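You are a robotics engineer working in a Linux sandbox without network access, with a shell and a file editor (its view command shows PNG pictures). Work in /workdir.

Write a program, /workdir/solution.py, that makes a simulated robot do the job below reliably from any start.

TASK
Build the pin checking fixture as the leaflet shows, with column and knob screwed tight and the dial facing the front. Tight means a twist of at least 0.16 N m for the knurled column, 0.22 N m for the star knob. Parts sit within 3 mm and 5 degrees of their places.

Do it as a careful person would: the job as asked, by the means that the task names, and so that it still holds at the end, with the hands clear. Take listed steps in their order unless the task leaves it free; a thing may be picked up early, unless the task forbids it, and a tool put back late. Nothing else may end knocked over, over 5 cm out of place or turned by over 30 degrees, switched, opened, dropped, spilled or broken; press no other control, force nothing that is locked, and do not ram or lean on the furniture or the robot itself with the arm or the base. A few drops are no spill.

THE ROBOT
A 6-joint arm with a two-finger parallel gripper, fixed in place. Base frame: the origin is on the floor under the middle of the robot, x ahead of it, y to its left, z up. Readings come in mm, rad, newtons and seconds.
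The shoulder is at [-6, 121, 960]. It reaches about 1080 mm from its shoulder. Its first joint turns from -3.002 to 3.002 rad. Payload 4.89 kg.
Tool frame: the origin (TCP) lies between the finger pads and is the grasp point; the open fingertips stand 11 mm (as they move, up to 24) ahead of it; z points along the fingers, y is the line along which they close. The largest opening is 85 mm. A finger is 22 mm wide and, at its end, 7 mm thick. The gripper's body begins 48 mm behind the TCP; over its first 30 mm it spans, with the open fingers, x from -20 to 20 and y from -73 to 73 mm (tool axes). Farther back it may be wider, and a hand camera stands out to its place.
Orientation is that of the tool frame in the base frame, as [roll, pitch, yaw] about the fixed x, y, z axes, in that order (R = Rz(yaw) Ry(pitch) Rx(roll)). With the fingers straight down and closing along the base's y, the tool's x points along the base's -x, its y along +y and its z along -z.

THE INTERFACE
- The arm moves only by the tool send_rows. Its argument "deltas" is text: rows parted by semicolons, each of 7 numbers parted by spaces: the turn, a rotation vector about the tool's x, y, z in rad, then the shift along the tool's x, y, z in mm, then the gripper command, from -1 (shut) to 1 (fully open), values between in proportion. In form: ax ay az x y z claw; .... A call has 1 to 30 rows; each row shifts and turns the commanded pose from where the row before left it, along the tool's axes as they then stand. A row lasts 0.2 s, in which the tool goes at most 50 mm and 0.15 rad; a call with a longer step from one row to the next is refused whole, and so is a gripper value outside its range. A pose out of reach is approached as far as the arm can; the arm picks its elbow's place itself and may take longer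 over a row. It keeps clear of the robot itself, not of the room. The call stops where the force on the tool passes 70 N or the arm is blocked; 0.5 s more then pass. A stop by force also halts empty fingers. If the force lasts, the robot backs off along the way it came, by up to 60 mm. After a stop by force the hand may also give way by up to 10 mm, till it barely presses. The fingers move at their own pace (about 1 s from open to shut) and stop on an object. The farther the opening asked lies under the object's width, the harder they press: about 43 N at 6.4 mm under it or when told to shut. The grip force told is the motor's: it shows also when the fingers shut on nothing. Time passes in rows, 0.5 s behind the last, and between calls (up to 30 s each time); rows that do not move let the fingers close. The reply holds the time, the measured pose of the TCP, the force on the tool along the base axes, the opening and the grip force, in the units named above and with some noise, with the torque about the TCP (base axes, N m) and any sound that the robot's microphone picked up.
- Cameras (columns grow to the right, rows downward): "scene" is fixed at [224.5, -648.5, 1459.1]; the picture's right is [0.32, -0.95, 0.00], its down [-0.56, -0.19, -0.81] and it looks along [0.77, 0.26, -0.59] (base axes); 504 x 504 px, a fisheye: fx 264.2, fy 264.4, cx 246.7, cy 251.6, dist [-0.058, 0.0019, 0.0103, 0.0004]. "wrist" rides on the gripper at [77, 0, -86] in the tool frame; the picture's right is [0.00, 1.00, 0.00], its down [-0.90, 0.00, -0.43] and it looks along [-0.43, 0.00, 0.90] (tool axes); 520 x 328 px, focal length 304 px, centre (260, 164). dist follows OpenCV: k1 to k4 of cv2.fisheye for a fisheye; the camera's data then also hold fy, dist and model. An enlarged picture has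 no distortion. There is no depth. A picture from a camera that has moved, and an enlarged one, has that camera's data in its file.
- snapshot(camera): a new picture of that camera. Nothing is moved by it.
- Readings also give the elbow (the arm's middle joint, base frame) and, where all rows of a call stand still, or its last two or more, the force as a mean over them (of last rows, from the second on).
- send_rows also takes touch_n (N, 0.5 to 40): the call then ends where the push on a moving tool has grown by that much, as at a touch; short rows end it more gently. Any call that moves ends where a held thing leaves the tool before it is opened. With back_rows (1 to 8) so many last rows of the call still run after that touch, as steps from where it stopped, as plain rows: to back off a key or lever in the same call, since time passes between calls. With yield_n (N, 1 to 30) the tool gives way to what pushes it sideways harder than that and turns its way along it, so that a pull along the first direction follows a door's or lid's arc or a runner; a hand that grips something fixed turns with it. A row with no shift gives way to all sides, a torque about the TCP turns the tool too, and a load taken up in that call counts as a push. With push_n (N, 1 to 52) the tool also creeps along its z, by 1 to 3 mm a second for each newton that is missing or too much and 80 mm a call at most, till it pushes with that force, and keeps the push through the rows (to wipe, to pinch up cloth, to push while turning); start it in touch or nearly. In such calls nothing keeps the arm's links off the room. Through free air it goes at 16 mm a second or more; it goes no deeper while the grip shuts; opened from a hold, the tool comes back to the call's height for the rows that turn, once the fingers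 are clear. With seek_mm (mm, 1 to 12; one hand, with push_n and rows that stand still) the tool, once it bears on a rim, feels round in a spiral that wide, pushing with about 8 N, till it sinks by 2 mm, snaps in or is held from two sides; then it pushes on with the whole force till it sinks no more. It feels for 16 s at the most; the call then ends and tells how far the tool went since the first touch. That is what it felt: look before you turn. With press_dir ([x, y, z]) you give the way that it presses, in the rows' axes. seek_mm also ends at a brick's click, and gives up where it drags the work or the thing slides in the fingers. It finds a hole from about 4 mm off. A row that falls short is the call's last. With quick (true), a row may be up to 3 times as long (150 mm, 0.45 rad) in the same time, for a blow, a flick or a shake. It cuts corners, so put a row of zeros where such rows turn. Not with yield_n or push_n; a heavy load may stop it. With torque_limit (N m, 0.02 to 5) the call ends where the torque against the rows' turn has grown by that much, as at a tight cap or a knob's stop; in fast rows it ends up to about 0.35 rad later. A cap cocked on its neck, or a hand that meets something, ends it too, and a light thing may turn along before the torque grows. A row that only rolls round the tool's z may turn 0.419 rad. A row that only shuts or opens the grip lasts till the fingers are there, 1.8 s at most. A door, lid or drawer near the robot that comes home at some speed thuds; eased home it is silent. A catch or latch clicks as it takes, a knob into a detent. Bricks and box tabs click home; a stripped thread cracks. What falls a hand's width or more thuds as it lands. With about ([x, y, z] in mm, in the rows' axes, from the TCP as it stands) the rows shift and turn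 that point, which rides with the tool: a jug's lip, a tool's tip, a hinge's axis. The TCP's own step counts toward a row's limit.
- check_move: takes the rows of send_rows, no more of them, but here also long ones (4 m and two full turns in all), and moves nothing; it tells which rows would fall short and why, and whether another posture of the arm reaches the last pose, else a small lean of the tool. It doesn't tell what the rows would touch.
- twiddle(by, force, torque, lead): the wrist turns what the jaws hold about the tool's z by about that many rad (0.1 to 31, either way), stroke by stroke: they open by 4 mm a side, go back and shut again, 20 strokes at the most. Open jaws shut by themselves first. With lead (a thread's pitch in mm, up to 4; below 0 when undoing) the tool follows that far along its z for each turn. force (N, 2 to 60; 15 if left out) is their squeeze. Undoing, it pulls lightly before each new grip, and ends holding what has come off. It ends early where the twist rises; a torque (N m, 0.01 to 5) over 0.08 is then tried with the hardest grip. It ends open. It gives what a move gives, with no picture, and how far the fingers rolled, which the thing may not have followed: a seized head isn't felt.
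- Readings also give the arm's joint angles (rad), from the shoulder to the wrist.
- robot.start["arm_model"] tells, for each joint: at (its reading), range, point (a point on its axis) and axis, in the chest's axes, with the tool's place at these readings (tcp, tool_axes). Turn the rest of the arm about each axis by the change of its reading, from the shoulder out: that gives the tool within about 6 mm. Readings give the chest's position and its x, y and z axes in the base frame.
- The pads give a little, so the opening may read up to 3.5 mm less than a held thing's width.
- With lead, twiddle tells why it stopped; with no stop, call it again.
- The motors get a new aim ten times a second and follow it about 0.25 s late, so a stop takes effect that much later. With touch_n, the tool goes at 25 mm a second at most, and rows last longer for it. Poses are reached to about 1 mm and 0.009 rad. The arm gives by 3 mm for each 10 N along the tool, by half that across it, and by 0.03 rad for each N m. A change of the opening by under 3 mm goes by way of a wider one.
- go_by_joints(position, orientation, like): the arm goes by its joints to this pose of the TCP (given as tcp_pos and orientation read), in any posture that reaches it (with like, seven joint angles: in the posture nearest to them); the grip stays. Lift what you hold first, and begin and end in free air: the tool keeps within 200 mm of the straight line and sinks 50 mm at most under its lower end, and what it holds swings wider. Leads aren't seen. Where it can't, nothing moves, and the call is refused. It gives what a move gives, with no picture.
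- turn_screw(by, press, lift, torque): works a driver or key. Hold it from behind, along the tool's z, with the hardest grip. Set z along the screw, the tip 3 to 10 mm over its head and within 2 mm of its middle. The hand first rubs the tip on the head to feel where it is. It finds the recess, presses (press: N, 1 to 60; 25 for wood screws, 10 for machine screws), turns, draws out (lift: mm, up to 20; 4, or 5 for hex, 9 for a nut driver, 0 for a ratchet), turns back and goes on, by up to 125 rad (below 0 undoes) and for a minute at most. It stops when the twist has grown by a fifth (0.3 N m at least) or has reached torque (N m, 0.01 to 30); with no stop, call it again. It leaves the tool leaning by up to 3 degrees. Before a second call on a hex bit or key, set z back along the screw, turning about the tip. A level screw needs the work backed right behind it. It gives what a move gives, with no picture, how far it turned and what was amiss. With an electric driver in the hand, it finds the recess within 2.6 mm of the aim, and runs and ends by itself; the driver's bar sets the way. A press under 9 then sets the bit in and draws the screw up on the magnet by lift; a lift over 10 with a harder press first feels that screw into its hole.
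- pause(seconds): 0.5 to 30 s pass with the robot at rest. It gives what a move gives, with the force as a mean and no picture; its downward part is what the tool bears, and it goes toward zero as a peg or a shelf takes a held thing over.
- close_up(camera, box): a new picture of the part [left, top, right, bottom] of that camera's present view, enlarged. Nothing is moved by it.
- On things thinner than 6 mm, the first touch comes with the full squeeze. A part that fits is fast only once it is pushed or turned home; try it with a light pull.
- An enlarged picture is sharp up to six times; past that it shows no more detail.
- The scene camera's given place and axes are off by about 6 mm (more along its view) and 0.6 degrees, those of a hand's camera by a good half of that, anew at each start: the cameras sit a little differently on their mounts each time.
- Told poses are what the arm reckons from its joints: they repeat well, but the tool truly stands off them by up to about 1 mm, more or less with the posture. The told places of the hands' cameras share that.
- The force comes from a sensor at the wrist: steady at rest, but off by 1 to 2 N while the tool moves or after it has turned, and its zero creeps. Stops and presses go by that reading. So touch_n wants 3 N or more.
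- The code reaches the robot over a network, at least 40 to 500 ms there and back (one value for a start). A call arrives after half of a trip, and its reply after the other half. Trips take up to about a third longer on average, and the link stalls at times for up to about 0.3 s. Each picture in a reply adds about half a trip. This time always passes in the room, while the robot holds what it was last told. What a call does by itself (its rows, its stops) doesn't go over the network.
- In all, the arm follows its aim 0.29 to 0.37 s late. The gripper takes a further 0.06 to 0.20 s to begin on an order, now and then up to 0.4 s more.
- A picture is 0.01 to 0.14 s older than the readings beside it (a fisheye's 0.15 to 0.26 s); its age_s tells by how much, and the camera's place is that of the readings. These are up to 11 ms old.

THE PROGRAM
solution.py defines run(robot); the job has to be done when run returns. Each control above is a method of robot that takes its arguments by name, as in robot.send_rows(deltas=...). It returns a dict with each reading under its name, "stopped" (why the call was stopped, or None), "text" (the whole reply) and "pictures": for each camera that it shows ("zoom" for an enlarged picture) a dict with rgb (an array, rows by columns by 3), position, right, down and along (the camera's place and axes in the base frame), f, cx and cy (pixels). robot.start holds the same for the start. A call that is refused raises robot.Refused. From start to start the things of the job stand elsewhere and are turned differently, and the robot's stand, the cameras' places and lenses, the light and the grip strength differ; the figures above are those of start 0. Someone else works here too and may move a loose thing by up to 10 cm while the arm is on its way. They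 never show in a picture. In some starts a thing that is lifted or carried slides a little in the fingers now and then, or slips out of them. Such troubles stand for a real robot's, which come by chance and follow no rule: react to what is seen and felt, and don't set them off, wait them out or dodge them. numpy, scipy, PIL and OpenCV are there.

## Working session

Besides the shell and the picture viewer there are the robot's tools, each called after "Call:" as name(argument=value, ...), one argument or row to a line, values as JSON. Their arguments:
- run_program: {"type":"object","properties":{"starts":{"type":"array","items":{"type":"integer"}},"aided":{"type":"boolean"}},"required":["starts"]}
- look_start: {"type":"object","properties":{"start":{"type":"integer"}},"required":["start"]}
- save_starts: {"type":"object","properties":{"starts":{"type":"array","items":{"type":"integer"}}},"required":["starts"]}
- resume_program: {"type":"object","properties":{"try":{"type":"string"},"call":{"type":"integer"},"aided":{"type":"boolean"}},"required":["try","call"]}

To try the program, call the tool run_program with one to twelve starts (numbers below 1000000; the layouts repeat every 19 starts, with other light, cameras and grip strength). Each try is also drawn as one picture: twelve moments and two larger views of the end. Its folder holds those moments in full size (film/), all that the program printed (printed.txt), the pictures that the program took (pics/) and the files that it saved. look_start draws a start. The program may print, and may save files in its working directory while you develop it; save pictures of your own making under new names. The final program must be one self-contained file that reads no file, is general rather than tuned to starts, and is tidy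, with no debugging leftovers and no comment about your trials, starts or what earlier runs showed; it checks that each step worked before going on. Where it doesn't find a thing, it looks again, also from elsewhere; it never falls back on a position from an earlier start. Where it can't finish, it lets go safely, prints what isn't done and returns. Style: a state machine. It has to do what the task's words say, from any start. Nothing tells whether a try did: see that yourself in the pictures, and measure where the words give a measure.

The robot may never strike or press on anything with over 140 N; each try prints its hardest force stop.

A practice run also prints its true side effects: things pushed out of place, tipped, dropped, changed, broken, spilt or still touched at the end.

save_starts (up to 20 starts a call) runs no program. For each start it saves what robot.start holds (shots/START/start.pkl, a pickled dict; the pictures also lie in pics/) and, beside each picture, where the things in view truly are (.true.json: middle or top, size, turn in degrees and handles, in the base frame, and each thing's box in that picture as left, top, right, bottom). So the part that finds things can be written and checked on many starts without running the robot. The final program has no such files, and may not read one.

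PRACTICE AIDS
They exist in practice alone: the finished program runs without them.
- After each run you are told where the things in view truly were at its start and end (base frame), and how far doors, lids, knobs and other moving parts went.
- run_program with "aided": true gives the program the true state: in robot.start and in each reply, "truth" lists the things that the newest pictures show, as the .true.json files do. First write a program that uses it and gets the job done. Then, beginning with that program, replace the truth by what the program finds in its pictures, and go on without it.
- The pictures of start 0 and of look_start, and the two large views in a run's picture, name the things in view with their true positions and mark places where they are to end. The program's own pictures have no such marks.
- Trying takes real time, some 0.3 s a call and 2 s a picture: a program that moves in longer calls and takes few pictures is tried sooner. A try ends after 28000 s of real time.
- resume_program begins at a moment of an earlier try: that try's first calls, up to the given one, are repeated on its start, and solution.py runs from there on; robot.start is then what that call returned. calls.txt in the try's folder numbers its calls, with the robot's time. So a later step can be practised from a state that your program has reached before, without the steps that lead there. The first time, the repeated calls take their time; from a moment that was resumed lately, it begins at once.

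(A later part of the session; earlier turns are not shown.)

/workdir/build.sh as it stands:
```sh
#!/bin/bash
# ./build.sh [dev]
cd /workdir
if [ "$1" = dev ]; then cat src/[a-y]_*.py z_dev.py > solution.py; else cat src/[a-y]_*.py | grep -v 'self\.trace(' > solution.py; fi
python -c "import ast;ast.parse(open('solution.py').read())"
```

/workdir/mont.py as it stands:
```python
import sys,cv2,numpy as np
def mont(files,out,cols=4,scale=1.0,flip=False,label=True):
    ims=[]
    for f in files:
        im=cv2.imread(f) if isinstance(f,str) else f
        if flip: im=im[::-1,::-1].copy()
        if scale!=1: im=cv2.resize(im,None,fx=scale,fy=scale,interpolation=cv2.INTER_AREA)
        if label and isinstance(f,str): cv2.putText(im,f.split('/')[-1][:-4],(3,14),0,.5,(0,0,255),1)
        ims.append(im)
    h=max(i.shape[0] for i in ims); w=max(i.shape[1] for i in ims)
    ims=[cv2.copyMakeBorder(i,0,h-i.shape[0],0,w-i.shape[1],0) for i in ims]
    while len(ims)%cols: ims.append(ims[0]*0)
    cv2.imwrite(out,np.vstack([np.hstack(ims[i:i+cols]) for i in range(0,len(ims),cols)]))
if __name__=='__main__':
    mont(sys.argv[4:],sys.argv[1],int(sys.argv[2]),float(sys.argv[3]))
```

```bash
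cd /workdir && cat src/g_job.py
```

```text
# ---------------------------------------------------------------- the job

STATIONS = [(450, -10, -10), (450, 420, -10), (570, 420, 5), (720, 420, 14), (720, -10, 14), (570, -10, 5)]
TILES = [[0, 0, 325, 205], [195, 0, 520, 205]]
LOOKOUTS = [(x, y, BENCH) for x, side in ((400, 1), (650, -1), (900, 1)) for y in (-220, 150, 520)[::side]]
PROBES = [np.array([x, y, 0]) for x in range(-2, 3) for y in range(-2, 3) if abs(x * y) < 4]
SLIDES = [(5, 3), (2, 10), (14, 15), (4, 30)]     # mm along the fingers and degrees within which a held part is sought
PITCH = 1.25
LOBE = 60 * DEGREE
PATIENCE = 24    # how often a state may be entered for the same part


class Job:
    """The state machine. Each state is a method that returns the next one, or raises Trouble."""

    def __init__(self, robot):
        self.robot = robot
        self.arm = Arm(robot)
        self.camera = Camera(robot.start['pictures']['wrist'], self.arm.pose)
        self.world = World()
        self.planner = Planner(self.world, self.camera)
        self.part = self.plan = None
        self.calibrated = False
        self.shaken = False     # whether something has fallen since the fixture was last inspected
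        self.amiss = set()      # parts that sit badly in the fixture and can't be gripped there
        self.flips = 0          # how often the gauge arm was found upside down
        self.visits = collections.Counter()     # by state and part
        self.searched = collections.Counter()   # by thing and place

    def run(self):
        state = self.survey
        while state:
            self.visits[state.__name__, self.part] += 1
            if self.visits[state.__name__, self.part] > PATIENCE:
                state = self.finish
            try:
                state = state()
            except (Trouble, self.robot.Refused) as trouble:
                print(f'{self.part.name if self.part else "bench"}, {state.__name__}: {trouble}')
                state = None if state == self.finish else self.recover

    # ---- moving and looking

    def travel(self, goal):
        stopped = self.arm.follow(self.planner.route(self.arm.pose, goal, self.arm.opening, self.load))
        if stopped or self.arm.miss(goal) > 12:
            self.planner.shunned.append(goal)
            raise Trouble(f'the arm did not get there ({stopped or "it fell short"})')

    def picture(self, box=None):
        if box is None:
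            picture = self.robot.snapshot(camera='wrist')['pictures']['wrist']
        else:
            picture = self.robot.close_up(camera='wrist', box=box)['pictures']['zoom']
        return View(self.camera, picture, self.arm.pose, self.arm.width)

    def close_up(self, *things):
        points = np.vstack([apply(thing.pose, thing.kind.shape.points) for thing in things])
        return self.picture(self.camera.box_round(points, self.arm.pose))

    def face(self, thing, distance, azimuth, point=None):
        point = thing.middle if point is None else point
        self.travel(self.planner.vantage(thing, point, distance, azimuth, self.arm.opening, self.load))

    def sight_base(self, views, spread, weight=1.0):
        base = self.world.base
        found = self.world.fit(base, views, spread)
        self.trace('base', found)
        if found.support < 0.5:
            base.lose()
            raise Trouble('the base is not where it was')
        base.pose = blend(base.pose, found.pose, weight)

    def check_fit(self, *parts):
        """Measures from two sides how parts sit in the fixture. One that sits amiss counts as loose again."""
        world, wide, close = self.world, [], []
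        azimuth = heading(self.arm.pose @ DOWN)
        for offset in (0, math.copysign(QUARTER, Posture(self.arm.pose).roll)):
            self.face(parts[-1], 200, azimuth + offset)
            wide.append(self.close_up(*parts, world.base))
            close.append(self.close_up(*parts))
        self.sight_base(wide, level(1.5, 1, 1))
        for part in parts:
            found = world.measure(part, wide, close)
            beside, above, degrees = world.misfit(part, found.pose)
            self.trace('verify', found, part, 'misfit %.1f mm %.1f up %.1f deg' % (beside, above, degrees))
            if found.support < 0.45 and found.seen > 0.25:
                print(f'{part.name}: it is not seen in its place')
                part.lose()
            elif world.sits_well(part, found.pose):
                part.put(found.pose, world.base)
            else:
                print(f'{part.name}: it sits {math.hypot(beside, above):.1f} mm and {degrees:.1f} degrees off its place')
                part.put(found.pose)

    # ---- the part in the hand

    @property
    def load(self):
        return self.part if self.part and self.part.carrier is self.arm else None

    @property
    def holding(self):
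        return self.arm.width > self.plan.width - 5

    @property
    def pads(self):
        """The frame between the pads, in the tool's."""
        return shift(z=finger_reach(self.plan.width) - 8)

    def fit_load(self, view, along, across, degrees):
        """Fits the held part, letting it lie somewhat farther along the fingers, across them, or turned."""
        spread = (across, 0.7, along, 0.008, degrees * DEGREE, 0.01)
        return match(*self.part.body, [view], self.world.bodies(self.part), spread, self.arm.pose @ self.pads)

    def check_hold(self):
        if not self.holding:
            raise Trouble('it has slipped out of the fingers')

    def follow_slide(self, view):
        """Notes it if the held part has slid in the fingers; returns how well it is seen."""
        part = self.part
        still = self.fit_load(view, 0.3, 0.7, 0.5)
        self.trace('load', still)
        slid = best_of(*(self.fit_load(view, along, 0.3, degrees) for along, degrees in SLIDES))
        self.trace('load', slid, 'diff %.1f' % view.difference(*part.body, slid.pose))
        margin = 0.04 if part.kind.stem else 0.1
        if slid.support > max(still.support + margin, 0.45) and view.difference(*part.body, slid.pose) > 0.9:
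            part.pose = slid.pose
        return max(still.support, slid.support)

    def follow_roll(self, view):
        """Notes it if the held part has rolled between the pads, which only its stem shows."""
        part = self.part
        stem, body = part.kind.stem
        others = self.world.bodies(part) + [(body, part.pose)]

        def fit(degrees, within):
            spread = (0.3, 0.3, 0.3, 4 * DEGREE, within * DEGREE, 0)
            return match(stem, part.pose @ turn(y=degrees * DEGREE), [view], others, spread, part.pose)

        still, rolled = fit(0, 0.3), best_of(*(fit(degrees, 3) for degrees in range(-20, 21, 5)))
        self.trace('load', still)
        self.trace('load', rolled)
        if rolled.support > max(still.support + 0.2, 0.45):
            part.pose = part.pose @ turn(y=turn_vector(inverse(part.pose) @ rolled.pose)[1])

    def sight_load(self):
        """Follows the held part up if it has moved in the fingers; returns whether it is seen there."""
        self.check_hold()
        view = self.close_up(self.part)
        for _ in range(2 if self.part.kind.stem else 0):
            self.follow_slide(view)
            self.follow_roll(view)
        return self.follow_slide(view) > 0.45

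    def target(self):
        """The pose of the tool at which the held part is at its goal."""
        goal = self.plan.goal
        if self.plan.fitting:
            goal = shift(*self.world.play(self.part)) @ self.world.base.pose @ goal
        return goal @ inverse(self.part.place)

    def height_to_go(self):
        return self.arm.height - self.target()[2, 3]

    def hover(self, height):
        """Brings the lower end of the held part to a height straight above its goal."""
        target, points = self.target(), apply(self.part.place, self.part.kind.shape.points)
        heights = apply(target, points)[:, 2]
        tip = points[heights < heights.min() + 0.5].mean(0)
        for _ in range(2):
            self.arm.glide(shift(z=height) @ target, 4, tip)
        self.trace('hover', target)

    def insert(self, enough):
        """Lowers the held part to within `enough` of its seat; where it catches, it is tried a little to each side.
        If it gets no lower than a slide in the fingers explains, but is hemmed in, it has arrived too."""
        arm, kind = self.arm, self.part.kind
        self.hover(min(kind.entry + 3, self.height_to_go() + 1))
        lowest, spots, tries = math.inf, [], 0
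        for force in [5] * 22 + [8] * 10:
            touched = arm.move_by((0, 0, kind.drop / 2 - self.height_to_go() - 6), 0.8, touch_n=force)
            self.trace('touch', self.target())
            self.check_hold()
            if not (touched or kind.drop):
                raise Trouble('it meets nothing where its seat should be')
            if norm((arm.pose - self.target())[:2, 3]) > 4.5:
                raise Trouble('it has strayed from its seat')
            height, tries = self.height_to_go(), tries + 1
            if height < lowest - 1.5 or not spots:
                lowest, spots, tries = height, self.spots_to_try(height < kind.entry - 4), 0
            if height < enough or tries in (3, 7) and height < enough + 8 and self.is_hemmed_in():
                return
            spot = spots.pop(0)
            arm.move_by((0, 0, max(spot[2] - arm.height, 1)), 3)
            arm.move_by((spot - arm.pose[:3, 3]) * [1, 1, 0], 3)
        raise Trouble('it does not go in')

    def is_hemmed_in(self):
        """Whether the held part meets something to both sides along the fingers' closing line; and for a vee block,
        which may have only one end in its pocket, also across that line."""
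        arm, start = self.arm, self.arm.pose
        ways = [(0, 4), (0, -4)] + [(4, 0), (-4, 0)] * (self.part.kind is KINDS['vee'])
        arm.move_by(UP, 3)
        met = all(arm.glide(shift(z=1) @ start @ shift(*way), 0.8, touch_n=5) for way in ways)
        arm.glide(start, 1)
        self.trace('hemmed in', met)
        return met

    def spots_to_try(self, engaged):
        """Places for the TCP just above and beside where it is: first toward the seat, the way it is pushed,
        and along the pads, where the hold is least well known."""
        arm = self.arm
        lead = np.array(arm.reply['wrist_force']) / 6 if engaged else self.target()[:3, 3] - arm.pose[:3, 3]
        lead = np.clip(lead, -1, 1) * [1, 1, 0]
        probes = [probe for probe in PROBES if 0 < norm(probe) < (1.5 if engaged else 3)]
        probes.sort(key=lambda probe: norm(probe - lead) + 0.5 * abs((probe - lead) @ arm.pose[:3, 1]))
        return [arm.pose[:3, 3] + probe + 2 * UP for probe in probes]

    def square_up(self, highest):
        """Brings the hand onto the axis of a part that stands on its thread, if it is askew, or too high or low."""
        arm, spot = self.arm, (self.part.pose @ self.plan.hold)[:3, 3]
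        x, y, height = arm.pose[:3, 3] - spot
        if math.hypot(x, y) > 2 or lean_of(arm.pose) > 2.2 * DEGREE or not -2 < height < highest:
            arm.set_opening(self.plan.width + 15, 2)
            arm.glide(shift(*spot + 3 * UP) @ turn(z=heading(arm.pose @ DOWN)) @ DOWN, 2, touch_n=10)
            self.trace('squared up', self.part.pose @ self.plan.hold)

    def let_go(self):
        arm, part = self.arm, self.part
        part.put(part.pose)
        arm.set_opening(max(self.plan.width + 7, arm.width), 2)
        clear = backed_off(arm.pose, part.kind.shape, part.pose)
        arm.glide(arm.pose @ shift(z=-12), 4)
        arm.glide(clear, 15)
        arm.set_opening(OPEN)

    # ---- states

    def survey(self):
        """Looks over the whole bench."""
        self.arm.set_opening(OPEN)
        views, aside = [], 35 * ((self.visits['survey', None] - 1) % 3)
        for x, y, tilt in STATIONS:
            self.travel(shift(x + aside / 2, y - aside, BENCH + 370) @ turn(y=-tilt * DEGREE) @ DOWN)
            views += [self.picture(tile) for tile in TILES]
        self.camera.learn_tint(views)
        self.world.map_bench(views)
        self.world.overview = views
        return self.calibrate

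    def calibrate(self):
        """Learns from views of the base how the camera sits; then finds all else in the survey's pictures."""
        world, base = self.world, self.world.base
        world.find_roughly(base)
        if base.pose is None:
            raise Trouble('the base is not seen')
        world.find_leaflet()
        views = []
        for height, rolls in ((215, (-2.1, 0, 2.1)), (135, (2.1, 0, -2.1))):
            for roll in rolls:
                over = shift(*base.middle[:2], BENCH + height) @ DOWN
                self.travel(self.planner.within_reach(np.r_[Posture(over).polar[:5], roll]))
                views.append(self.close_up(base))
        fit = calibrate(self.camera, base, views)
        self.trace('calibration', fit)
        if fit < 0.7:
            self.camera.correction = np.eye(4)
            raise Trouble('the views of the base do not agree')
        self.calibrated = True
        world.map_bench(views)
        world.find_all()
        return self.choose

    def choose(self):
        """Takes up the leaflet's next part."""
        world = self.world
        left = [part for part in world.parts if part.carrier is not world.base]
        self.part = left[0] if left else self.part
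        if world.base.pose is None or self.part.pose is None:
            return self.hunt
        if self.shaken or not left:
            return self.inspect
        return self.prepare if self.part.examined or world.engaged(self.part) else self.locate

    def hunt(self):
        """Looks for the base or the part, whichever is missing: from three sides round where it was, then all over
        the bench. After a false lead, the places that have been searched least for it go first."""
        world, best = self.world, Match(None)
        thing = world.base if world.base.pose is None else self.part.carrier or self.part
        turned = self.visits['hunt', self.part] - 1
        turned = 0.4 * (turned % 4) * (-1) ** turned
        looks = [(point, [turned]) for point in LOOKOUTS]
        if thing.last_seen is not None:
            looks.insert(0, ((*thing.last_seen[:2], BENCH + 20), [turned - 1.6, turned, turned + 1.6]))
        looks.sort(key=lambda look: self.searched[thing, look[0]] // len(look[1]))
        for point, angles in looks:
            self.searched[thing, point] += 1
            views = []
            for angle in angles:
                self.face(None, 330, bearing_of(point) + angle, point)
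                views.append(self.picture())
            world.refresh(views, thing)
            if thing.pose is None and thing is self.part and world.base.pose is not None:
                best = best_of(best, world.discover(thing, views, np.array(point), 230))
                self.trace('lead', round(best.support, 2), best.pose is not None and best.pose[:3, 3])
            if thing.pose is not None or best.support > 0.7:
                break
        if thing.pose is None and best.support > 0.45:
            thing.pose = best.pose
        if thing.pose is None:
            if thing is self.part.carrier and thing is not world.base:
                self.part.carrier = self.part.place = None
            raise Trouble(f'the {thing.name} is not found')
        return self.examine if thing is self.part and world.base.pose is not None else self.choose

    def examine(self):
        """Finds out from three sides, close up, how the part lies."""
        world, part, views = self.world, self.part, []
        point, reach = part.middle, part.kind.shape.radius + 22
        for angle in (-2.1, 0, 2.1):
            self.face(part, 175 + reach, bearing_of(point) + angle)
            views.append(self.picture(self.camera.box_round(point + box(reach, reach, -reach, reach), self.arm.pose)))
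        found = world.discover(part, views, point, reach)
        self.trace('examine', round(found.support, 2), found.pose)
        if found.support < 0.56:
            part.dismiss()
            raise Trouble('it is not where it was seen')
        part.put(found.pose, world.base if world.sits_well(part, found.pose) and not part.kind.torque else None)
        part.examined = True
        return self.choose

    def locate(self):
        """Sees where the part is now, and what is round it."""
        part = self.part
        self.face(part, 330, bearing_of(part.middle))
        self.world.refresh([self.picture()], part.carrier or part)
        return self.prepare if part.pose is not None and self.world.base.pose is not None else self.choose

    def prepare(self):
        """Plans to fit the part; or first to move it to a better place, or to move a part that is in its way."""
        world, part, planner = self.world, self.part, self.planner
        near = world.neighbours(part)
        for gap, other in near:
            if gap < 3 and not other.examined:
                self.part = other
                return self.examine
        in_the_way = [other for gap, other in near if gap < 3 and other.middle[2] > part.middle[2] + 5
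                      and apply(other.pose, other.kind.shape.points)[:, 2].min() > BENCH + 5]
        self.plan = None if in_the_way else planner.plan_fitting(part) or planner.plan_moving(part)
        for other in in_the_way or [other for _, other in near]:
            if not self.plan:
                self.part, self.plan = other, planner.plan_moving(other)
        if self.plan:
            return self.aim
        self.part = part
        if not part.examined:
            return self.examine
        if world.engaged(part):
            part.put(part.pose, world.base)
            self.amiss.add(part)
        elif any(norm(part.middle - lead) < 5 for lead in part.false_leads):
            return self.push
        else:
            part.dismiss()
        raise Trouble('there is no way to grip it')

    def push(self):
        """Pushes a part that was twice found without room round it into the open, with the fingers shut."""
        arm, part = self.arm, self.part
        part.examined = False
        tool, way = self.planner.plan_pushing(part)
        self.planner.shunned.append(tool)
        arm.set_opening(0)
        self.travel(shift(z=60) @ tool)
        if arm.glide(tool, 3, touch_n=5):
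            raise Trouble('the fingers met something on the way down')
        self.trace('behind', tool)
        arm.move_by(way, 3, touch_n=12)
        self.trace('pushed', shift(*way) @ tool)
        part.put(shift(*(arm.pose - tool)[:2, 3]) @ part.pose)
        arm.move_by(-4 * way / norm(way), 4)
        arm.move_by(80 * UP, 10)
        arm.set_opening(OPEN)
        return self.examine

    def aim(self):
        """Measures the part closely from two sides, ending over it."""
        part, shape = self.part, self.part.kind.shape
        over = backed_off(part.pose @ self.plan.hold, shape, part.pose)
        self.face(part, 190 + shape.radius, heading(over @ DOWN) + math.copysign(QUARTER, Posture(over).roll))
        views = [self.close_up(part)]
        self.travel(over)
        views.append(self.close_up(part))
        found = self.world.fit(part, views, level(4, 10, 1.5))
        self.trace('aim', found)
        clear = all(match(shape, found.pose, [view], self.world.bodies(part), level(1.2, 0, 1.2)).support > 0.45
                    for view in views)
        if not part.examined and not (clear and found.support > 0.7):
            return self.examine
        if not clear:
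            part.dismiss()
            raise Trouble('it is not where it was seen')
        has_fallen_flat = part.kind is KINDS['arm'] and part.last_seen is not None and found.pose[2, 2] > 0.99
        if has_fallen_flat and self.flips < 2 and shows_underside(found.pose, views, self.world.bodies(part)):
            print(f'{part.name}: it lies upside down')
            self.flips += 1
            found.pose = found.pose @ shape.spun(y=math.pi)
        as_planned = angle_apart(part.pose, found.pose) < 15 * DEGREE
        part.pose = found.pose
        return self.grip if as_planned else self.prepare

    def grip(self):
        arm, part, plan = self.arm, self.part, self.plan
        tool = part.pose @ plan.hold
        arm.set_opening(plan.opening, 2)
        arm.glide(backed_off(tool, part.kind.shape, part.pose) @ shift(z=25))
        stopped = arm.glide(tool, 3, touch_n=7)
        if arm.miss(tool) > 4:
            self.planner.shunned.append(tool)
            raise Trouble(f'the hand met something on the way in ({stopped})')
        arm.set_opening(0, 2)
        self.trace('grip', tool)
        if not plan.width - 5 < arm.width < plan.width + 2.5:
            self.planner.shunned.append(tool)
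            raise Trouble(f'the fingers shut to {arm.width:.0f} mm, not to {plan.width:.0f} mm')
        offset = inverse(arm.pose @ self.pads) @ tool @ self.pads
        squared = shift(offset[0, 3], 0, offset[2, 3]) @ turn(y=turn_vector(offset)[1])
        part.put(arm.pose @ self.pads @ squared @ inverse(plan.hold @ self.pads), arm)
        found = self.fit_load(self.close_up(part), 0.3, 3, 0.5)
        self.trace('load', found)
        if found.support < 0.45:
            raise Trouble('it is not seen as it should lie in the fingers')
        seen = shift(x=(inverse(arm.pose) @ found.pose - part.place)[0, 3]) @ part.place
        part.place = blend(part.place, seen, 0.5)
        return self.lift

    def lift(self):
        """Lifts the part clear; or, if it is in its place already and only sits amiss, goes on to set it right."""
        arm, part, plan = self.arm, self.part, self.plan
        engaged = self.world.engaged(part)
        if engaged and plan.fitting:
            return self.screw if part.kind.torque else self.seat
        arm.move_by((0, 0, 26 + engaged * part.kind.entry), 4)
        self.check_hold()
        return self.carry if plan.fitting else self.set_down

    def carry(self):
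        """Brings the part over its seat, checking on the way where the base is and how the part is held."""
        entry = self.part.kind.entry
        lowest = apply(self.world.base.pose @ self.plan.goal, self.part.kind.shape.points)[:, 2].min()
        high = shift(z=max(entry + 30, BENCH + 135 - lowest)) @ self.target()
        self.travel(self.planner.within_reach(Posture(high).polar))
        self.sight_base([self.picture()], level(4, 2, 0.3), 0.2)
        self.arm.glide(shift(z=entry + 16) @ self.target(), 10)
        if not self.sight_load():
            raise Trouble('it is not seen as it should lie in the fingers')
        self.sight_base([self.picture()], level(1.2, 0.6, 0.3), 0.5)
        return self.screw if self.part.kind.torque else self.seat

    def seat(self):
        """Sets the part into its seat; once more if it has only given way in the fingers."""
        self.insert(3)
        if self.height_to_go() < 3 and self.sight_load() and self.height_to_go() > 3.5:
            return self.seat
        return self.release

    def screw(self):
        """Sets the part on its thread and runs it down till the twist begins to rise."""
        arm, part = self.arm, self.part
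        if self.load and self.height_to_go() > part.kind.entry - 3:
            self.insert(part.kind.entry - 3)
        part.put(self.world.base.pose @ self.plan.goal)
        self.plan.hold, self.plan.width, _ = (usual for usual, *_ in holds(part.kind))
        self.square_up(11)
        for _ in range(4):
            stopped = arm.note(self.robot.twiddle(by=31, lead=PITCH, force=20, torque=0.07))['stopped']
            self.trace('twiddle', self.world.base.pose @ self.plan.goal @ self.plan.hold)
            arm.opening = arm.width
            self.check_hold()
            self.square_up(5)
            if stopped:
                break
        return self.tighten

    def tighten(self):
        """Turns the part on in small steps, reading the twist at rest after each. The column gets more than
        the knob, so that it stands when the knob is tightened."""
        arm, (asked, aim) = self.arm, self.part.kind.torque
        arm.glide(arm.pose @ turn(z=-round(Posture(arm.pose).roll / LOBE) * LOBE))
        slack, twists, twist = arm.twist, [0.0, 0.0], 0.0
        arm.set_opening(0, 2)
        self.check_hold()
        while twist < aim and len(twists) < 32:
            arm.follow([arm.pose @ turn(z=3 * LEAST_TURN * row) for row in (1, 2)], 2)
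            twists.append(arm.twist - slack)
            twist = max(twist, np.mean(twists[-3:]))
            self.trace('twist', round(twists[-1], 2))
        print(f'{self.part.name}: twisted with {twist:.2f} N m')
        if twist < asked + 0.04:
            raise Trouble('it is not tight yet')
        return self.release

    def release(self):
        world, part = self.world, self.part
        self.planner.shunned.clear()
        self.let_go()
        part.put(shift(*world.play(part) - part.kind.drop * UP) @ world.base.pose @ self.plan.goal, world.base)
        return self.verify

    def set_down(self):
        arm = self.arm
        self.travel(shift(z=60) @ self.target())
        self.sight_load()
        arm.glide(shift(z=8) @ self.target(), 4, touch_n=7)
        arm.move_by((0, 0, -self.height_to_go() - 12), 0.8, touch_n=4)
        self.trace('set down', self.target())
        self.part.put(self.plan.goal if self.holding else self.part.pose)
        self.let_go()
        return self.choose

    def verify(self):
        """Checks that the part sits in its seat; after the knob, also that the arm hasn't turned with it."""
        self.check_fit(*[self.world.named['gauge arm']] * (self.part.kind is KINDS['knob']), self.part)
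        return self.choose

    def inspect(self):
        """Checks from three sides that the fitted parts, as far as they show, have stayed where they were."""
        world, views = self.world, []
        for angle in (-1.9, 0, 1.9):
            self.face(None, 260, bearing_of(world.base.middle) + angle, world.base.middle + 45 * UP)
            views.append(self.close_up(world.base, *world.riders(world.base)))
        self.sight_base(views, level(3, 2, 1))
        for part in world.riders(world.base):
            unmoved = match(*part.body, views, world.bodies(part), (0.7, 0.7, 0.7, 0.01, 0.01, 0.01))
            self.trace('inspect', unmoved, part)
            if unmoved.support < 0.6 and unmoved.seen > 0.35 and part not in self.amiss:
                self.check_fit(part)
        self.shaken = False
        return self.finish if len(world.riders(world.base)) == len(world.parts) else self.choose

    def recover(self):
        """Gets the hand free and empty, so that the step can be begun anew."""
        arm, part = self.arm, self.part
        if self.load and not self.holding:
            part.lose()
            self.shaken = True
        if self.load:
            arm.move_by((0, 0, max(BENCH + 190 - arm.height, 0)), 4, touch_n=20)
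            self.plan = self.planner.plan_putting_away(part, self.plan.width) or self.plan
            return self.finish if self.plan.fitting else self.set_down
        arm.set_opening(max(arm.opening, arm.width + 7), 2)
        if arm.height < BENCH + 190:
            arm.glide(arm.pose @ shift(z=-60), 5, touch_n=20)
        arm.set_opening(OPEN)
        return self.choose if self.calibrated else self.survey

    def finish(self):
        """Leaves the hand empty and clear, and tells what is left undone."""
        arm, world = self.arm, self.world
        left = [part.name for part in world.parts if part.carrier is not world.base or part in self.amiss]
        print('Not done: ' + ', '.join(left) if left else 'The fixture is built.')
        if self.load and self.holding:
            for spot in world.free_spots(self.part)[:1]:
                self.travel(shift(*(spot - arm.pose[:3, 3]) * [1, 1, 0]) @ arm.pose)
            arm.move_by((0, 0, BENCH - arm.height), 2, touch_n=5)
            self.let_go()
        self.travel(self.planner.within_reach(Posture(shift(z=max(BENCH + 300 - arm.height, 0)) @ arm.pose).polar))
        return None


def run(robot):
    Job(robot).run()
```

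```bash
cd /workdir && cat pq.py; cat resume.py; ls runs/050_start413/pics | wc -l; ls runs/050_start413/pics | tail -30; wc -l runs/050_start413/calls.txt; cut -c1-110 runs/050_start413/calls.txt | tail -150 | head -70
```

```text
"""python pq.py RUN index...: pictures of a final-build run by their file numbers."""
import sys,glob,os,cv2
from mont import mont
d='/workdir/runs/'+sys.argv[1]
fs={int(os.path.basename(f).split('_')[0]):f for f in glob.glob(d+'/pics/*.png') if 'scene' not in f}
ims=[]
for a in sys.argv[2:]:
    c=min(i for i in fs if i>=int(a)); im=cv2.imread(fs[c]); cv2.putText(im,str(c),(4,16),0,.55,(0,0,255),2); ims.append(im)
mont(ims,'/workdir/pics/d.png',int(os.environ.get('C',3)),float(os.environ.get('S',1)))
"""python resume.py RUN CALL [experiment.py]: builds the dev solution with the state of RUN at its last 'choose' at or before CALL."""
import sys,os,pickle,base64,zlib,subprocess
d='/workdir/runs/'+sys.argv[1]; call=int(sys.argv[2])
states=pickle.load(open(d+'/states.pkl','rb'))
c=max(k for k in states if k<=call); print('resume at call',c)
subprocess.run(['/workdir/build.sh','dev'])
with open('/workdir/solution.py','a') as f:
    f.write('\n\nimport base64, zlib\nRESUME = pickle.loads(zlib.decompress(base64.b64decode(%r)))\n'%base64.b64encode(zlib.compress(pickle.dumps(states[c]))))
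    if len(sys.argv)>3: f.write(open(sys.argv[3]).read()+'\nEXPERIMENT = experiment\n')
398
559_zoom.json
559_zoom.png
561_zoom.json
561_zoom.png
563_zoom.json
563_zoom.png
568_wrist.json
568_wrist.png
570_zoom.json
570_zoom.png
572_zoom.json
572_zoom.png
574_zoom.json
574_zoom.png
580_wrist.json
580_wrist.png
582_zoom.json
582_zoom.png
584_zoom.json
584_zoom.png
586_zoom.json
586_zoom.png
591_wrist.json
591_wrist.png
593_zoom.json
593_zoom.png
595_zoom.json
595_zoom.png
597_zoom.json
597_zoom.png
548 runs/050_start413/calls.txt
399 911.5 s close_up
400 915.6 s send_rows
401 915.7 s close_up
402 927.7 s send_rows
403 931.0 s send_rows
404 931.8 s send_rows
405 936.1 s send_rows
406 936.2 s snapshot
407 941.7 s send_rows
408 941.8 s close_up
409 945.9 s send_rows
410 946.0 s close_up
411 950.1 s send_rows
412 950.2 s close_up
413 957.8 s send_rows
414 961.1 s send_rows
415 962.0 s send_rows
416 966.3 s send_rows
417 966.4 s snapshot
418 971.7 s send_rows
419 971.8 s close_up
420 975.9 s send_rows
421 976.0 s close_up
422 980.1 s send_rows
423 980.2 s close_up
424 989.9 s send_rows
425 993.2 s send_rows
426 994.0 s send_rows
427 998.4 s send_rows
428 998.4 s snapshot
429 1004.0 s send_rows
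430 1004.1 s close_up
431 1008.2 s send_rows
432 1008.3 s close_up
433 1012.5 s send_rows
434 1012.5 s close_up
435 1024.0 s send_rows
436 1027.2 s send_rows
437 1028.1 s send_rows
438 1032.4 s send_rows
439 1032.5 s snapshot
440 1038.1 s send_rows
441 1038.1 s close_up
442 1042.3 s send_rows
443 1042.3 s close_up
444 1046.5 s send_rows
445 1046.5 s close_up
446 1054.5 s send_rows
447 1057.8 s send_rows
448 1058.7 s send_rows
449 1063.0 s send_rows
450 1063.0 s snapshot
451 1068.6 s send_rows
452 1068.6 s close_up
453 1072.8 s send_rows
454 1072.8 s close_up
455 1077.0 s send_rows
456 1077.0 s close_up
457 1083.2 s send_rows
458 1086.5 s send_rows
459 1087.4 s send_rows
460 1091.7 s send_rows
461 1091.8 s snapshot
462 1097.3 s send_rows
463 1097.4 s close_up
464 1101.5 s send_rows
465 1101.6 s close_up
466 1105.7 s send_rows
467 1105.8 s close_up
468 1117.1 s send_rows
```

```bash
cd /workdir && python pq.py 050_start413 591 593 595 597 && cat rec.py && sed -n 1,223p src/b_kinds.py
```

```text
"""job,view = at(RUN, call): the world as of the last 'choose' before the call, and view(call)."""
from replay import *
def at(run,call):
    d='/workdir/runs/'+run; P=Player(d); L=P.all; states=pickle.load(open(d+'/states.pkl','rb'))
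    job=DevJob(P); load_state(job,states[max(k for k in states if k<=call)])
    def view(c):
        c=min(i for i in P.files if i>=c)
        j=max(i for i in range(c) if 'tcp_pos' in L[i][2]); job.arm.note(L[j][2])
        v=View(job.camera,list(P.full(c)['pictures'].values())[0],job.arm.pose,job.arm.width); v.call=c; return v
    def views(c,n): return [view(i) for i in sorted(P.files) if i>c][:n] if False else [view(i) for i in [i for i in sorted(P.files) if i>c][:n]]
    def truth(name,c,near=None):
        name=NAMES.get(name,name)
        for i in range(c,-1,-1):
            T=[t for t in L[i][2].get('truth') or [] if t['name']==name]
            if near is not None: T=[t for t in T if min([norm(np.array(t['centre'])-m) for m in near]+[99])>8]
            if T: return T[0]
    first=max([i for i,l in enumerate(L[:60]) if l[0]=='close_up' and l[1]['box']==TILES[0]][::6])
    job.world.overview=views(first-1,12)
    return job,views,truth
def tilt(pose): return math.degrees(math.acos(np.clip(pose[2,2],-1,1)))


# ---------------------------------------------------------------- the things of the job

@dataclass
class Grip:
    """A way to hold a part. In each of its frames, y is the closing line and z the usual way in."""
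    frames: list
    width: float
    depth: float            # how far the fingertips usually pass a frame's origin
    patch: np.ndarray       # (x, z) points of a frame at which a pad can bear on the part

    def turned(self, pose):
        return Grip([pose @ frame for frame in self.frames], self.width, self.depth, self.patch)


@dataclass(eq=False)
class Kind:
    shape: Shape
    paint: str
    painted: list = None    # the pieces that bear the paint, if not all
    sides: int = 1          # how often it looks the same in a turn about its z; 0 if it is round
    rests: list = field(default_factory=lambda: [np.eye(4)])   # poses on a flat top, the usual one first
    slants: list = ()       # attitudes from which it tips over into the usual one
    reversible: bool = False    # whether it is the same upside down
    doubles: list = ()      # moves after which it looks nearly the same
    grips: list = ()
    stem: tuple = None      # the shapes of its stem and of its body, if that is round and can roll between the pads
    entry: float = 0.0      # the way from its first touch at the fixture to its seat
    drop: float = 0.0       # how far above its seat it is brought, for want of room for the fingers
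    torque: tuple = None    # N m that it must be screwed to, and that are aimed at
    lean: float = 20.0      # degrees by which the hand may lean while fitting it
    tolerance: float = 2.3  # mm by which it may sit beside its seat
    mark: tuple = None      # the point at which that is measured, if not its middle

    def usual(self, pose):
        """Of the poses in which it looks just the same, the one nearest to a way in which it rests."""
        flips = [np.eye(4)] + self.reversible * [self.shape.spun(y=math.pi)]
        twins = [pose @ flip @ turn(z=angle) for flip in flips for angle in all_round(self.sides or 72)]
        return max(twins, key=lambda twin: max(twin[2, :3] @ rest[2, :3] for rest in self.rests) + twin[2, 2] / 100)


DOWN = turn(y=math.pi)
LAID = turn(x=-QUARTER)


def on_top(*loops):
    return [(loop, UP) for loop in loops]


def resting(shape, attitude):
    return shift(z=-apply(attitude, shape.points)[:, 2].min()) @ attitude


def side_grip(bottom, top, tips, width, headings=all_round(24), breadth=0.0):
    """A grip from above on upright faces that run from bottom to top, with the fingertips at height `tips`."""
    middle = (max(bottom, tips) + min(top, tips + 24)) / 2
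    patch = np.array(list(itertools.product(np.linspace(-breadth / 2, breadth / 2, 9 if breadth else 1),
                                            np.linspace(middle - top, middle - bottom, 33))))
    return Grip([shift(z=middle) @ turn(z=angle) @ DOWN for angle in headings], width, middle - tips, patch)


def end_grip(bottom, top, radius):
    """A grip on the two ends of a round part that lies on its side."""
    return Grip([shift(z=(bottom + top) / 2) @ turn(x=side) for side in (QUARTER, -QUARTER)], top - bottom, 4.5,
                circle(radius)[:, :2])


def loose_part(shape, paint, grips, attitudes, **more):
    return Kind(shape, paint, rests=[resting(shape, a) for a in attitudes], grips=grips, **more)


def make_kinds():
    upright, flipped = np.eye(4), turn(x=math.pi)
    along, across = (0, math.pi), (QUARTER, -QUARTER)

    base = Shape([box(147, 141, 0, 8), box(150, 144, 8, 24)],
                 on_top(circle(6.2, 0, 52, 24), circle(4.25, -32.5, -38, 24), rectangle(150, 0, 0, -12, 24),
                        rectangle(150, 144, z=24),
                        rectangle(13.2, 37, 17, -38, 24), rectangle(13.2, 37, -17, -38, 24)),
                 [cylinder(4, 24, 38, (0, 1), y=20)])
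    block = Shape([box(220, 60, 0, 26), box(66, 60, 26, 54, 77)],
                  on_top(circle(4.5, 76, 0, 54), circle(6.5, 10, 0, 26), circle(4.5, -35, 0, 26)))
    cradle = Shape([box(70, 50, 0, 5.5), box(8, 36, 5.5, 20, 18), box(8, 36, 5.5, 20, -18)])
    leaflet = Shape([prism(420, [(-96, 0), (96, 0), (40, 265)])])
    half_vee = np.array([(0, 0), (17.6, 0), (18, 0.4), (18, 25.6), (17.6, 26), (7.2, 26), (0, 18.8)])
    vee = Shape([prism(12, half_vee * [side, 1]) for side in (-1, 1)])
    stop = Shape([cylinder(4, 0, 12.5, (0.8, 0)), cylinder(7.5, 12.5, 49, (0.5, 1.1))])
    pin = Shape([cylinder(6, -24, 24, (0.8, 0.8))],
                [(circle(6, z=s * z), None) for s in (-1, 1) for z in (20, 21.1)]
                + [(circle(2.2, z=s * 24), s * UP) for s in (-1, 1)])
    column = Shape([cylinder(13, 0, 30), cylinder(7, 30, 69, (0, 3)), cylinder(4, 69, 86, (0, 1))])
    rod = Shape([cylinder(6, 0, 85, (1, 1))])
    sleeve = Shape([cylinder(12, 0, 20, (0.5, 0.5))])
    arm = Shape([box(27.8, 116.8, 0, 13.8)],
                [(circle(radius, 0, y, z), normal) for radius, y in ((6.2, -45), (7.2, 13.2), (6.4, 45.3))
                 for z, normal in ((13.8, UP), (0, -UP))])
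    washer = Shape([cylinder(13, 0, 9, (0.4, 0.4))])
    knob = Shape([cylinder(11, 0, 11), cylinder(16.4, 11, 25, (0, 2.6))]
                 + [cylinder(6, 11, 25, (0, 2.6), 13.7 * math.cos(a), 13.7 * math.sin(a)) for a in all_round(6)])
    bush = Shape([cylinder(6, 0, 12, (0.8, 0)), cylinder(10, 12, 22, (0.5, 0.5))],
                 [(circle(4.65, z=22), UP), (circle(4.3), -UP)])

    facing = turn(x=QUARTER)
    face = apply(facing, cylinder(25.3, 9.9, 10))
    dial = Shape([apply(facing, cylinder(26.5, -10, 5, (0.6, 0))), apply(facing, cylinder(28, 5, 10, (0, 1.2))),
                  cylinder(6, -31.5, -25), cylinder(4, -54.5, -25, (1.5, 0)), cylinder(2, -77, -54, (1.2, 0))],
                 [(apply(facing, circle(radius, z=z)), normal) for radius, z, normal in
                  ((25.3, 10, np.array([0, -1, 0])), (25.9, -10, np.array([0, 1, 0])), (28, 5, None))],
                 [cylinder(4, 26.3, 36.5, (0, 0.8))])
    by_bezel = side_grip(5, 10, -4.5, 56).turned(facing)
    by_body = side_grip(-5, 10, 0, 53).turned(facing @ flipped)
    by_middle = Grip([turn(z=angle) @ turn(y=QUARTER) for angle in all_round(24)], 12, 5,
                     np.c_[np.linspace(-12, 12, 25), np.zeros(25)])
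    by_sides = [side_grip(0, 14, 2.5, 28, across, 40).turned(shift(y=y)) for y in (0, -35, 35)]
    by_flats = [side_grip(2, 14, 3, 14, across, 20).turned(shift(0, -10, 7) @ turn(y=side)) for side in across]

    return {
        'base': Kind(base, 'slate', [box(150, 84, 8, 24, y=30)]),
        'block': Kind(block, 'wood'),
        'cradle': Kind(cradle, 'wood', sides=2),
        'leaflet': Kind(leaflet, 'white'),
        'vee': loose_part(vee, 'dark', [side_grip(0, 22, 11, 12, across, 30), side_grip(0, 26, 11, 36, along, 10)],
                          [upright, turn(y=QUARTER), LAID, flipped], entry=6, sides=2, doubles=[shift(z=26) @ flipped]),
        'stop': loose_part(stop, 'yellow', [side_grip(13, 48, 35, 15), end_grip(0, 49, 3)], [upright, LAID, flipped],
                           entry=12.5, painted=stop.pieces[1:], sides=0),
        'pin': loose_part(pin, 'steel', [by_middle, side_grip(-23, 23, 8, 12), end_grip(-24, 24, 4)], [LAID],
                          entry=3, drop=6, sides=0, slants=[turn(x=-QUARTER / 2)], reversible=True,
                          doubles=[shift(z=2.5), shift(z=-2.5)]),
        'column': loose_part(column, 'steel', [side_grip(0, 30, 17, 26), side_grip(31, 66, 36, 14)],
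                             [upright, LAID], entry=14, torque=(0.16, 0.34), lean=1, sides=0),
        'rod': loose_part(rod, 'steel', [side_grip(1, 84, 56, 12)], [upright, LAID], entry=16, sides=0, reversible=True),
        'sleeve': loose_part(sleeve, 'red', [side_grip(0.5, 19.5, 4, 24), end_grip(0, 20, 9)], [upright, LAID],
                             entry=56, sides=0, reversible=True),
        'arm': loose_part(arm, 'blue', [by_sides[0], *by_flats, *by_sides[1:]],
                          [upright, turn(y=QUARTER), LAID, facing], entry=36, reversible=True,
                          slants=[turn(y=side / 2) for side in across], doubles=[turn(z=math.pi)], tolerance=2.0,
                          mark=(0, -45, 7)),
        'washer': loose_part(washer, 'dark', [side_grip(0.5, 8.5, 1.5, 26)], [upright, LAID], entry=22, sides=0,
                             reversible=True),
        'knob': loose_part(knob, 'dark', [side_grip(11, 22.5, 10, 35.5, all_round(6), 14),
                                          side_grip(-11, 0, -9, 22).turned(flipped)],
                           [upright, LAID, flipped], entry=13, torque=(0.22, 0.27), lean=1, sides=6,
                           doubles=[turn(z=20 * DEGREE), turn(z=-20 * DEGREE)]),
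        'bush': loose_part(bush, 'yellow', [side_grip(12.5, 21.5, 13.5, 20), side_grip(-12, -1, -10, 12).turned(flipped)],
                           [upright, LAID, flipped], entry=12, sides=0, tolerance=2.9),
        'dial': loose_part(dial, 'white', [by_bezel, by_body], [LAID, facing], entry=45.5, lean=50, painted=[face],
                           doubles=[turn(y=5 * DEGREE), turn(y=-5 * DEGREE)], tolerance=2.9, mark=(0, 0, -35),
                           stem=(Shape(dial.pieces[2:]), Shape(dial.pieces[:2]))),
    }


KINDS = make_kinds()


@dataclass(eq=False)
class Thing:
    name: str
    kind: Kind
    seat: np.ndarray = None     # where it belongs, in the frame of the fixture's base
    host: 'Thing' = None        # the part that takes it there, if that has some play of its own
    mouth: tuple = None         # the point of the host at which it goes on or in
    carrier: object = None      # what it rides on: a holder, the base or the arm; None on the bench
    place: np.ndarray = None    # its pose on the carrier; None while that isn't known
    last_rest: np.ndarray = None    # its pose before it was picked up or went missing
    last_seen: np.ndarray = None    # the point at which it went missing
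    false_leads: list = field(default_factory=list)    # points at which a close look didn't find it
    examined: bool = False      # whether it has been looked at from all round where it is

    @property
    def pose(self):
        if self.carrier is None:
            return self.place
        return None if self.carrier.pose is None else self.carrier.pose @ self.place

    @pose.setter
    def pose(self, pose):
        self.place = pose if self.carrier is None else inverse(self.carrier.pose) @ pose

    def put(self, pose, carrier=None):
        if self.pose is not None and (self.carrier is None or isinstance(self.carrier, Thing)):
            self.last_rest = self.pose
        self.carrier, self.examined = carrier, False
        self.pose = pose

    def lose(self):
        self.last_seen = self.middle
        self.put(None)

    def dismiss(self):
        """Gives up what was taken for the thing."""
        self.false_leads.append(self.middle)
        self.last_seen = self.middle if self.last_seen is None else self.last_seen
        self.carrier = self.place = None

    def gap_to(self, other, enough):
        return other.kind.shape.gap(apply(inverse(other.pose) @ self.pose, self.kind.shape.cloud), enough)

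    @property
    def body(self):
        return self.kind.shape, self.pose

    @property
    def middle(self):
        return apply(self.pose, self.kind.shape.middle)


def finger_reach(width):
    """How far the fingertips stand ahead of the TCP at an opening."""
    return np.sqrt(57.5 ** 2 - (width / 2 - 5.5) ** 2) - 33


@functools.lru_cache(maxsize=None)
def hand(width):
    """The gripper at a whole number of mm of opening, in the tool frame: its fingers, their links and its body."""
    y, z = width / 2, finger_reach(width)
    fingers, links = [], []
    for s in (-1, 1):
        fingers += [box(22, 7.5, z - 38, z, y=s * (y + 3.75)), box(16, 14.5, z - 34, z - 6, y=s * (y + 7.25))]
        links += [prism(28, [(s * y, z - 33), (s * (y + 15), z - 31), (s * (y + 33), z - 40), (s * y, z - 50)]),
                  prism(40, [(s * y, z - 42), (s * (y + 33), z - 42), (s * 70, z - 90), (s * 66, -95), (s * 8, -80)])]
    body = [box(40, 60, -80, -48), cylinder(40, -200, -78), box(22, 24, -120, -76, -47), box(38, 28, -116, -76, 83)]
    return Shape(fingers), Shape(links), Shape(body)
```

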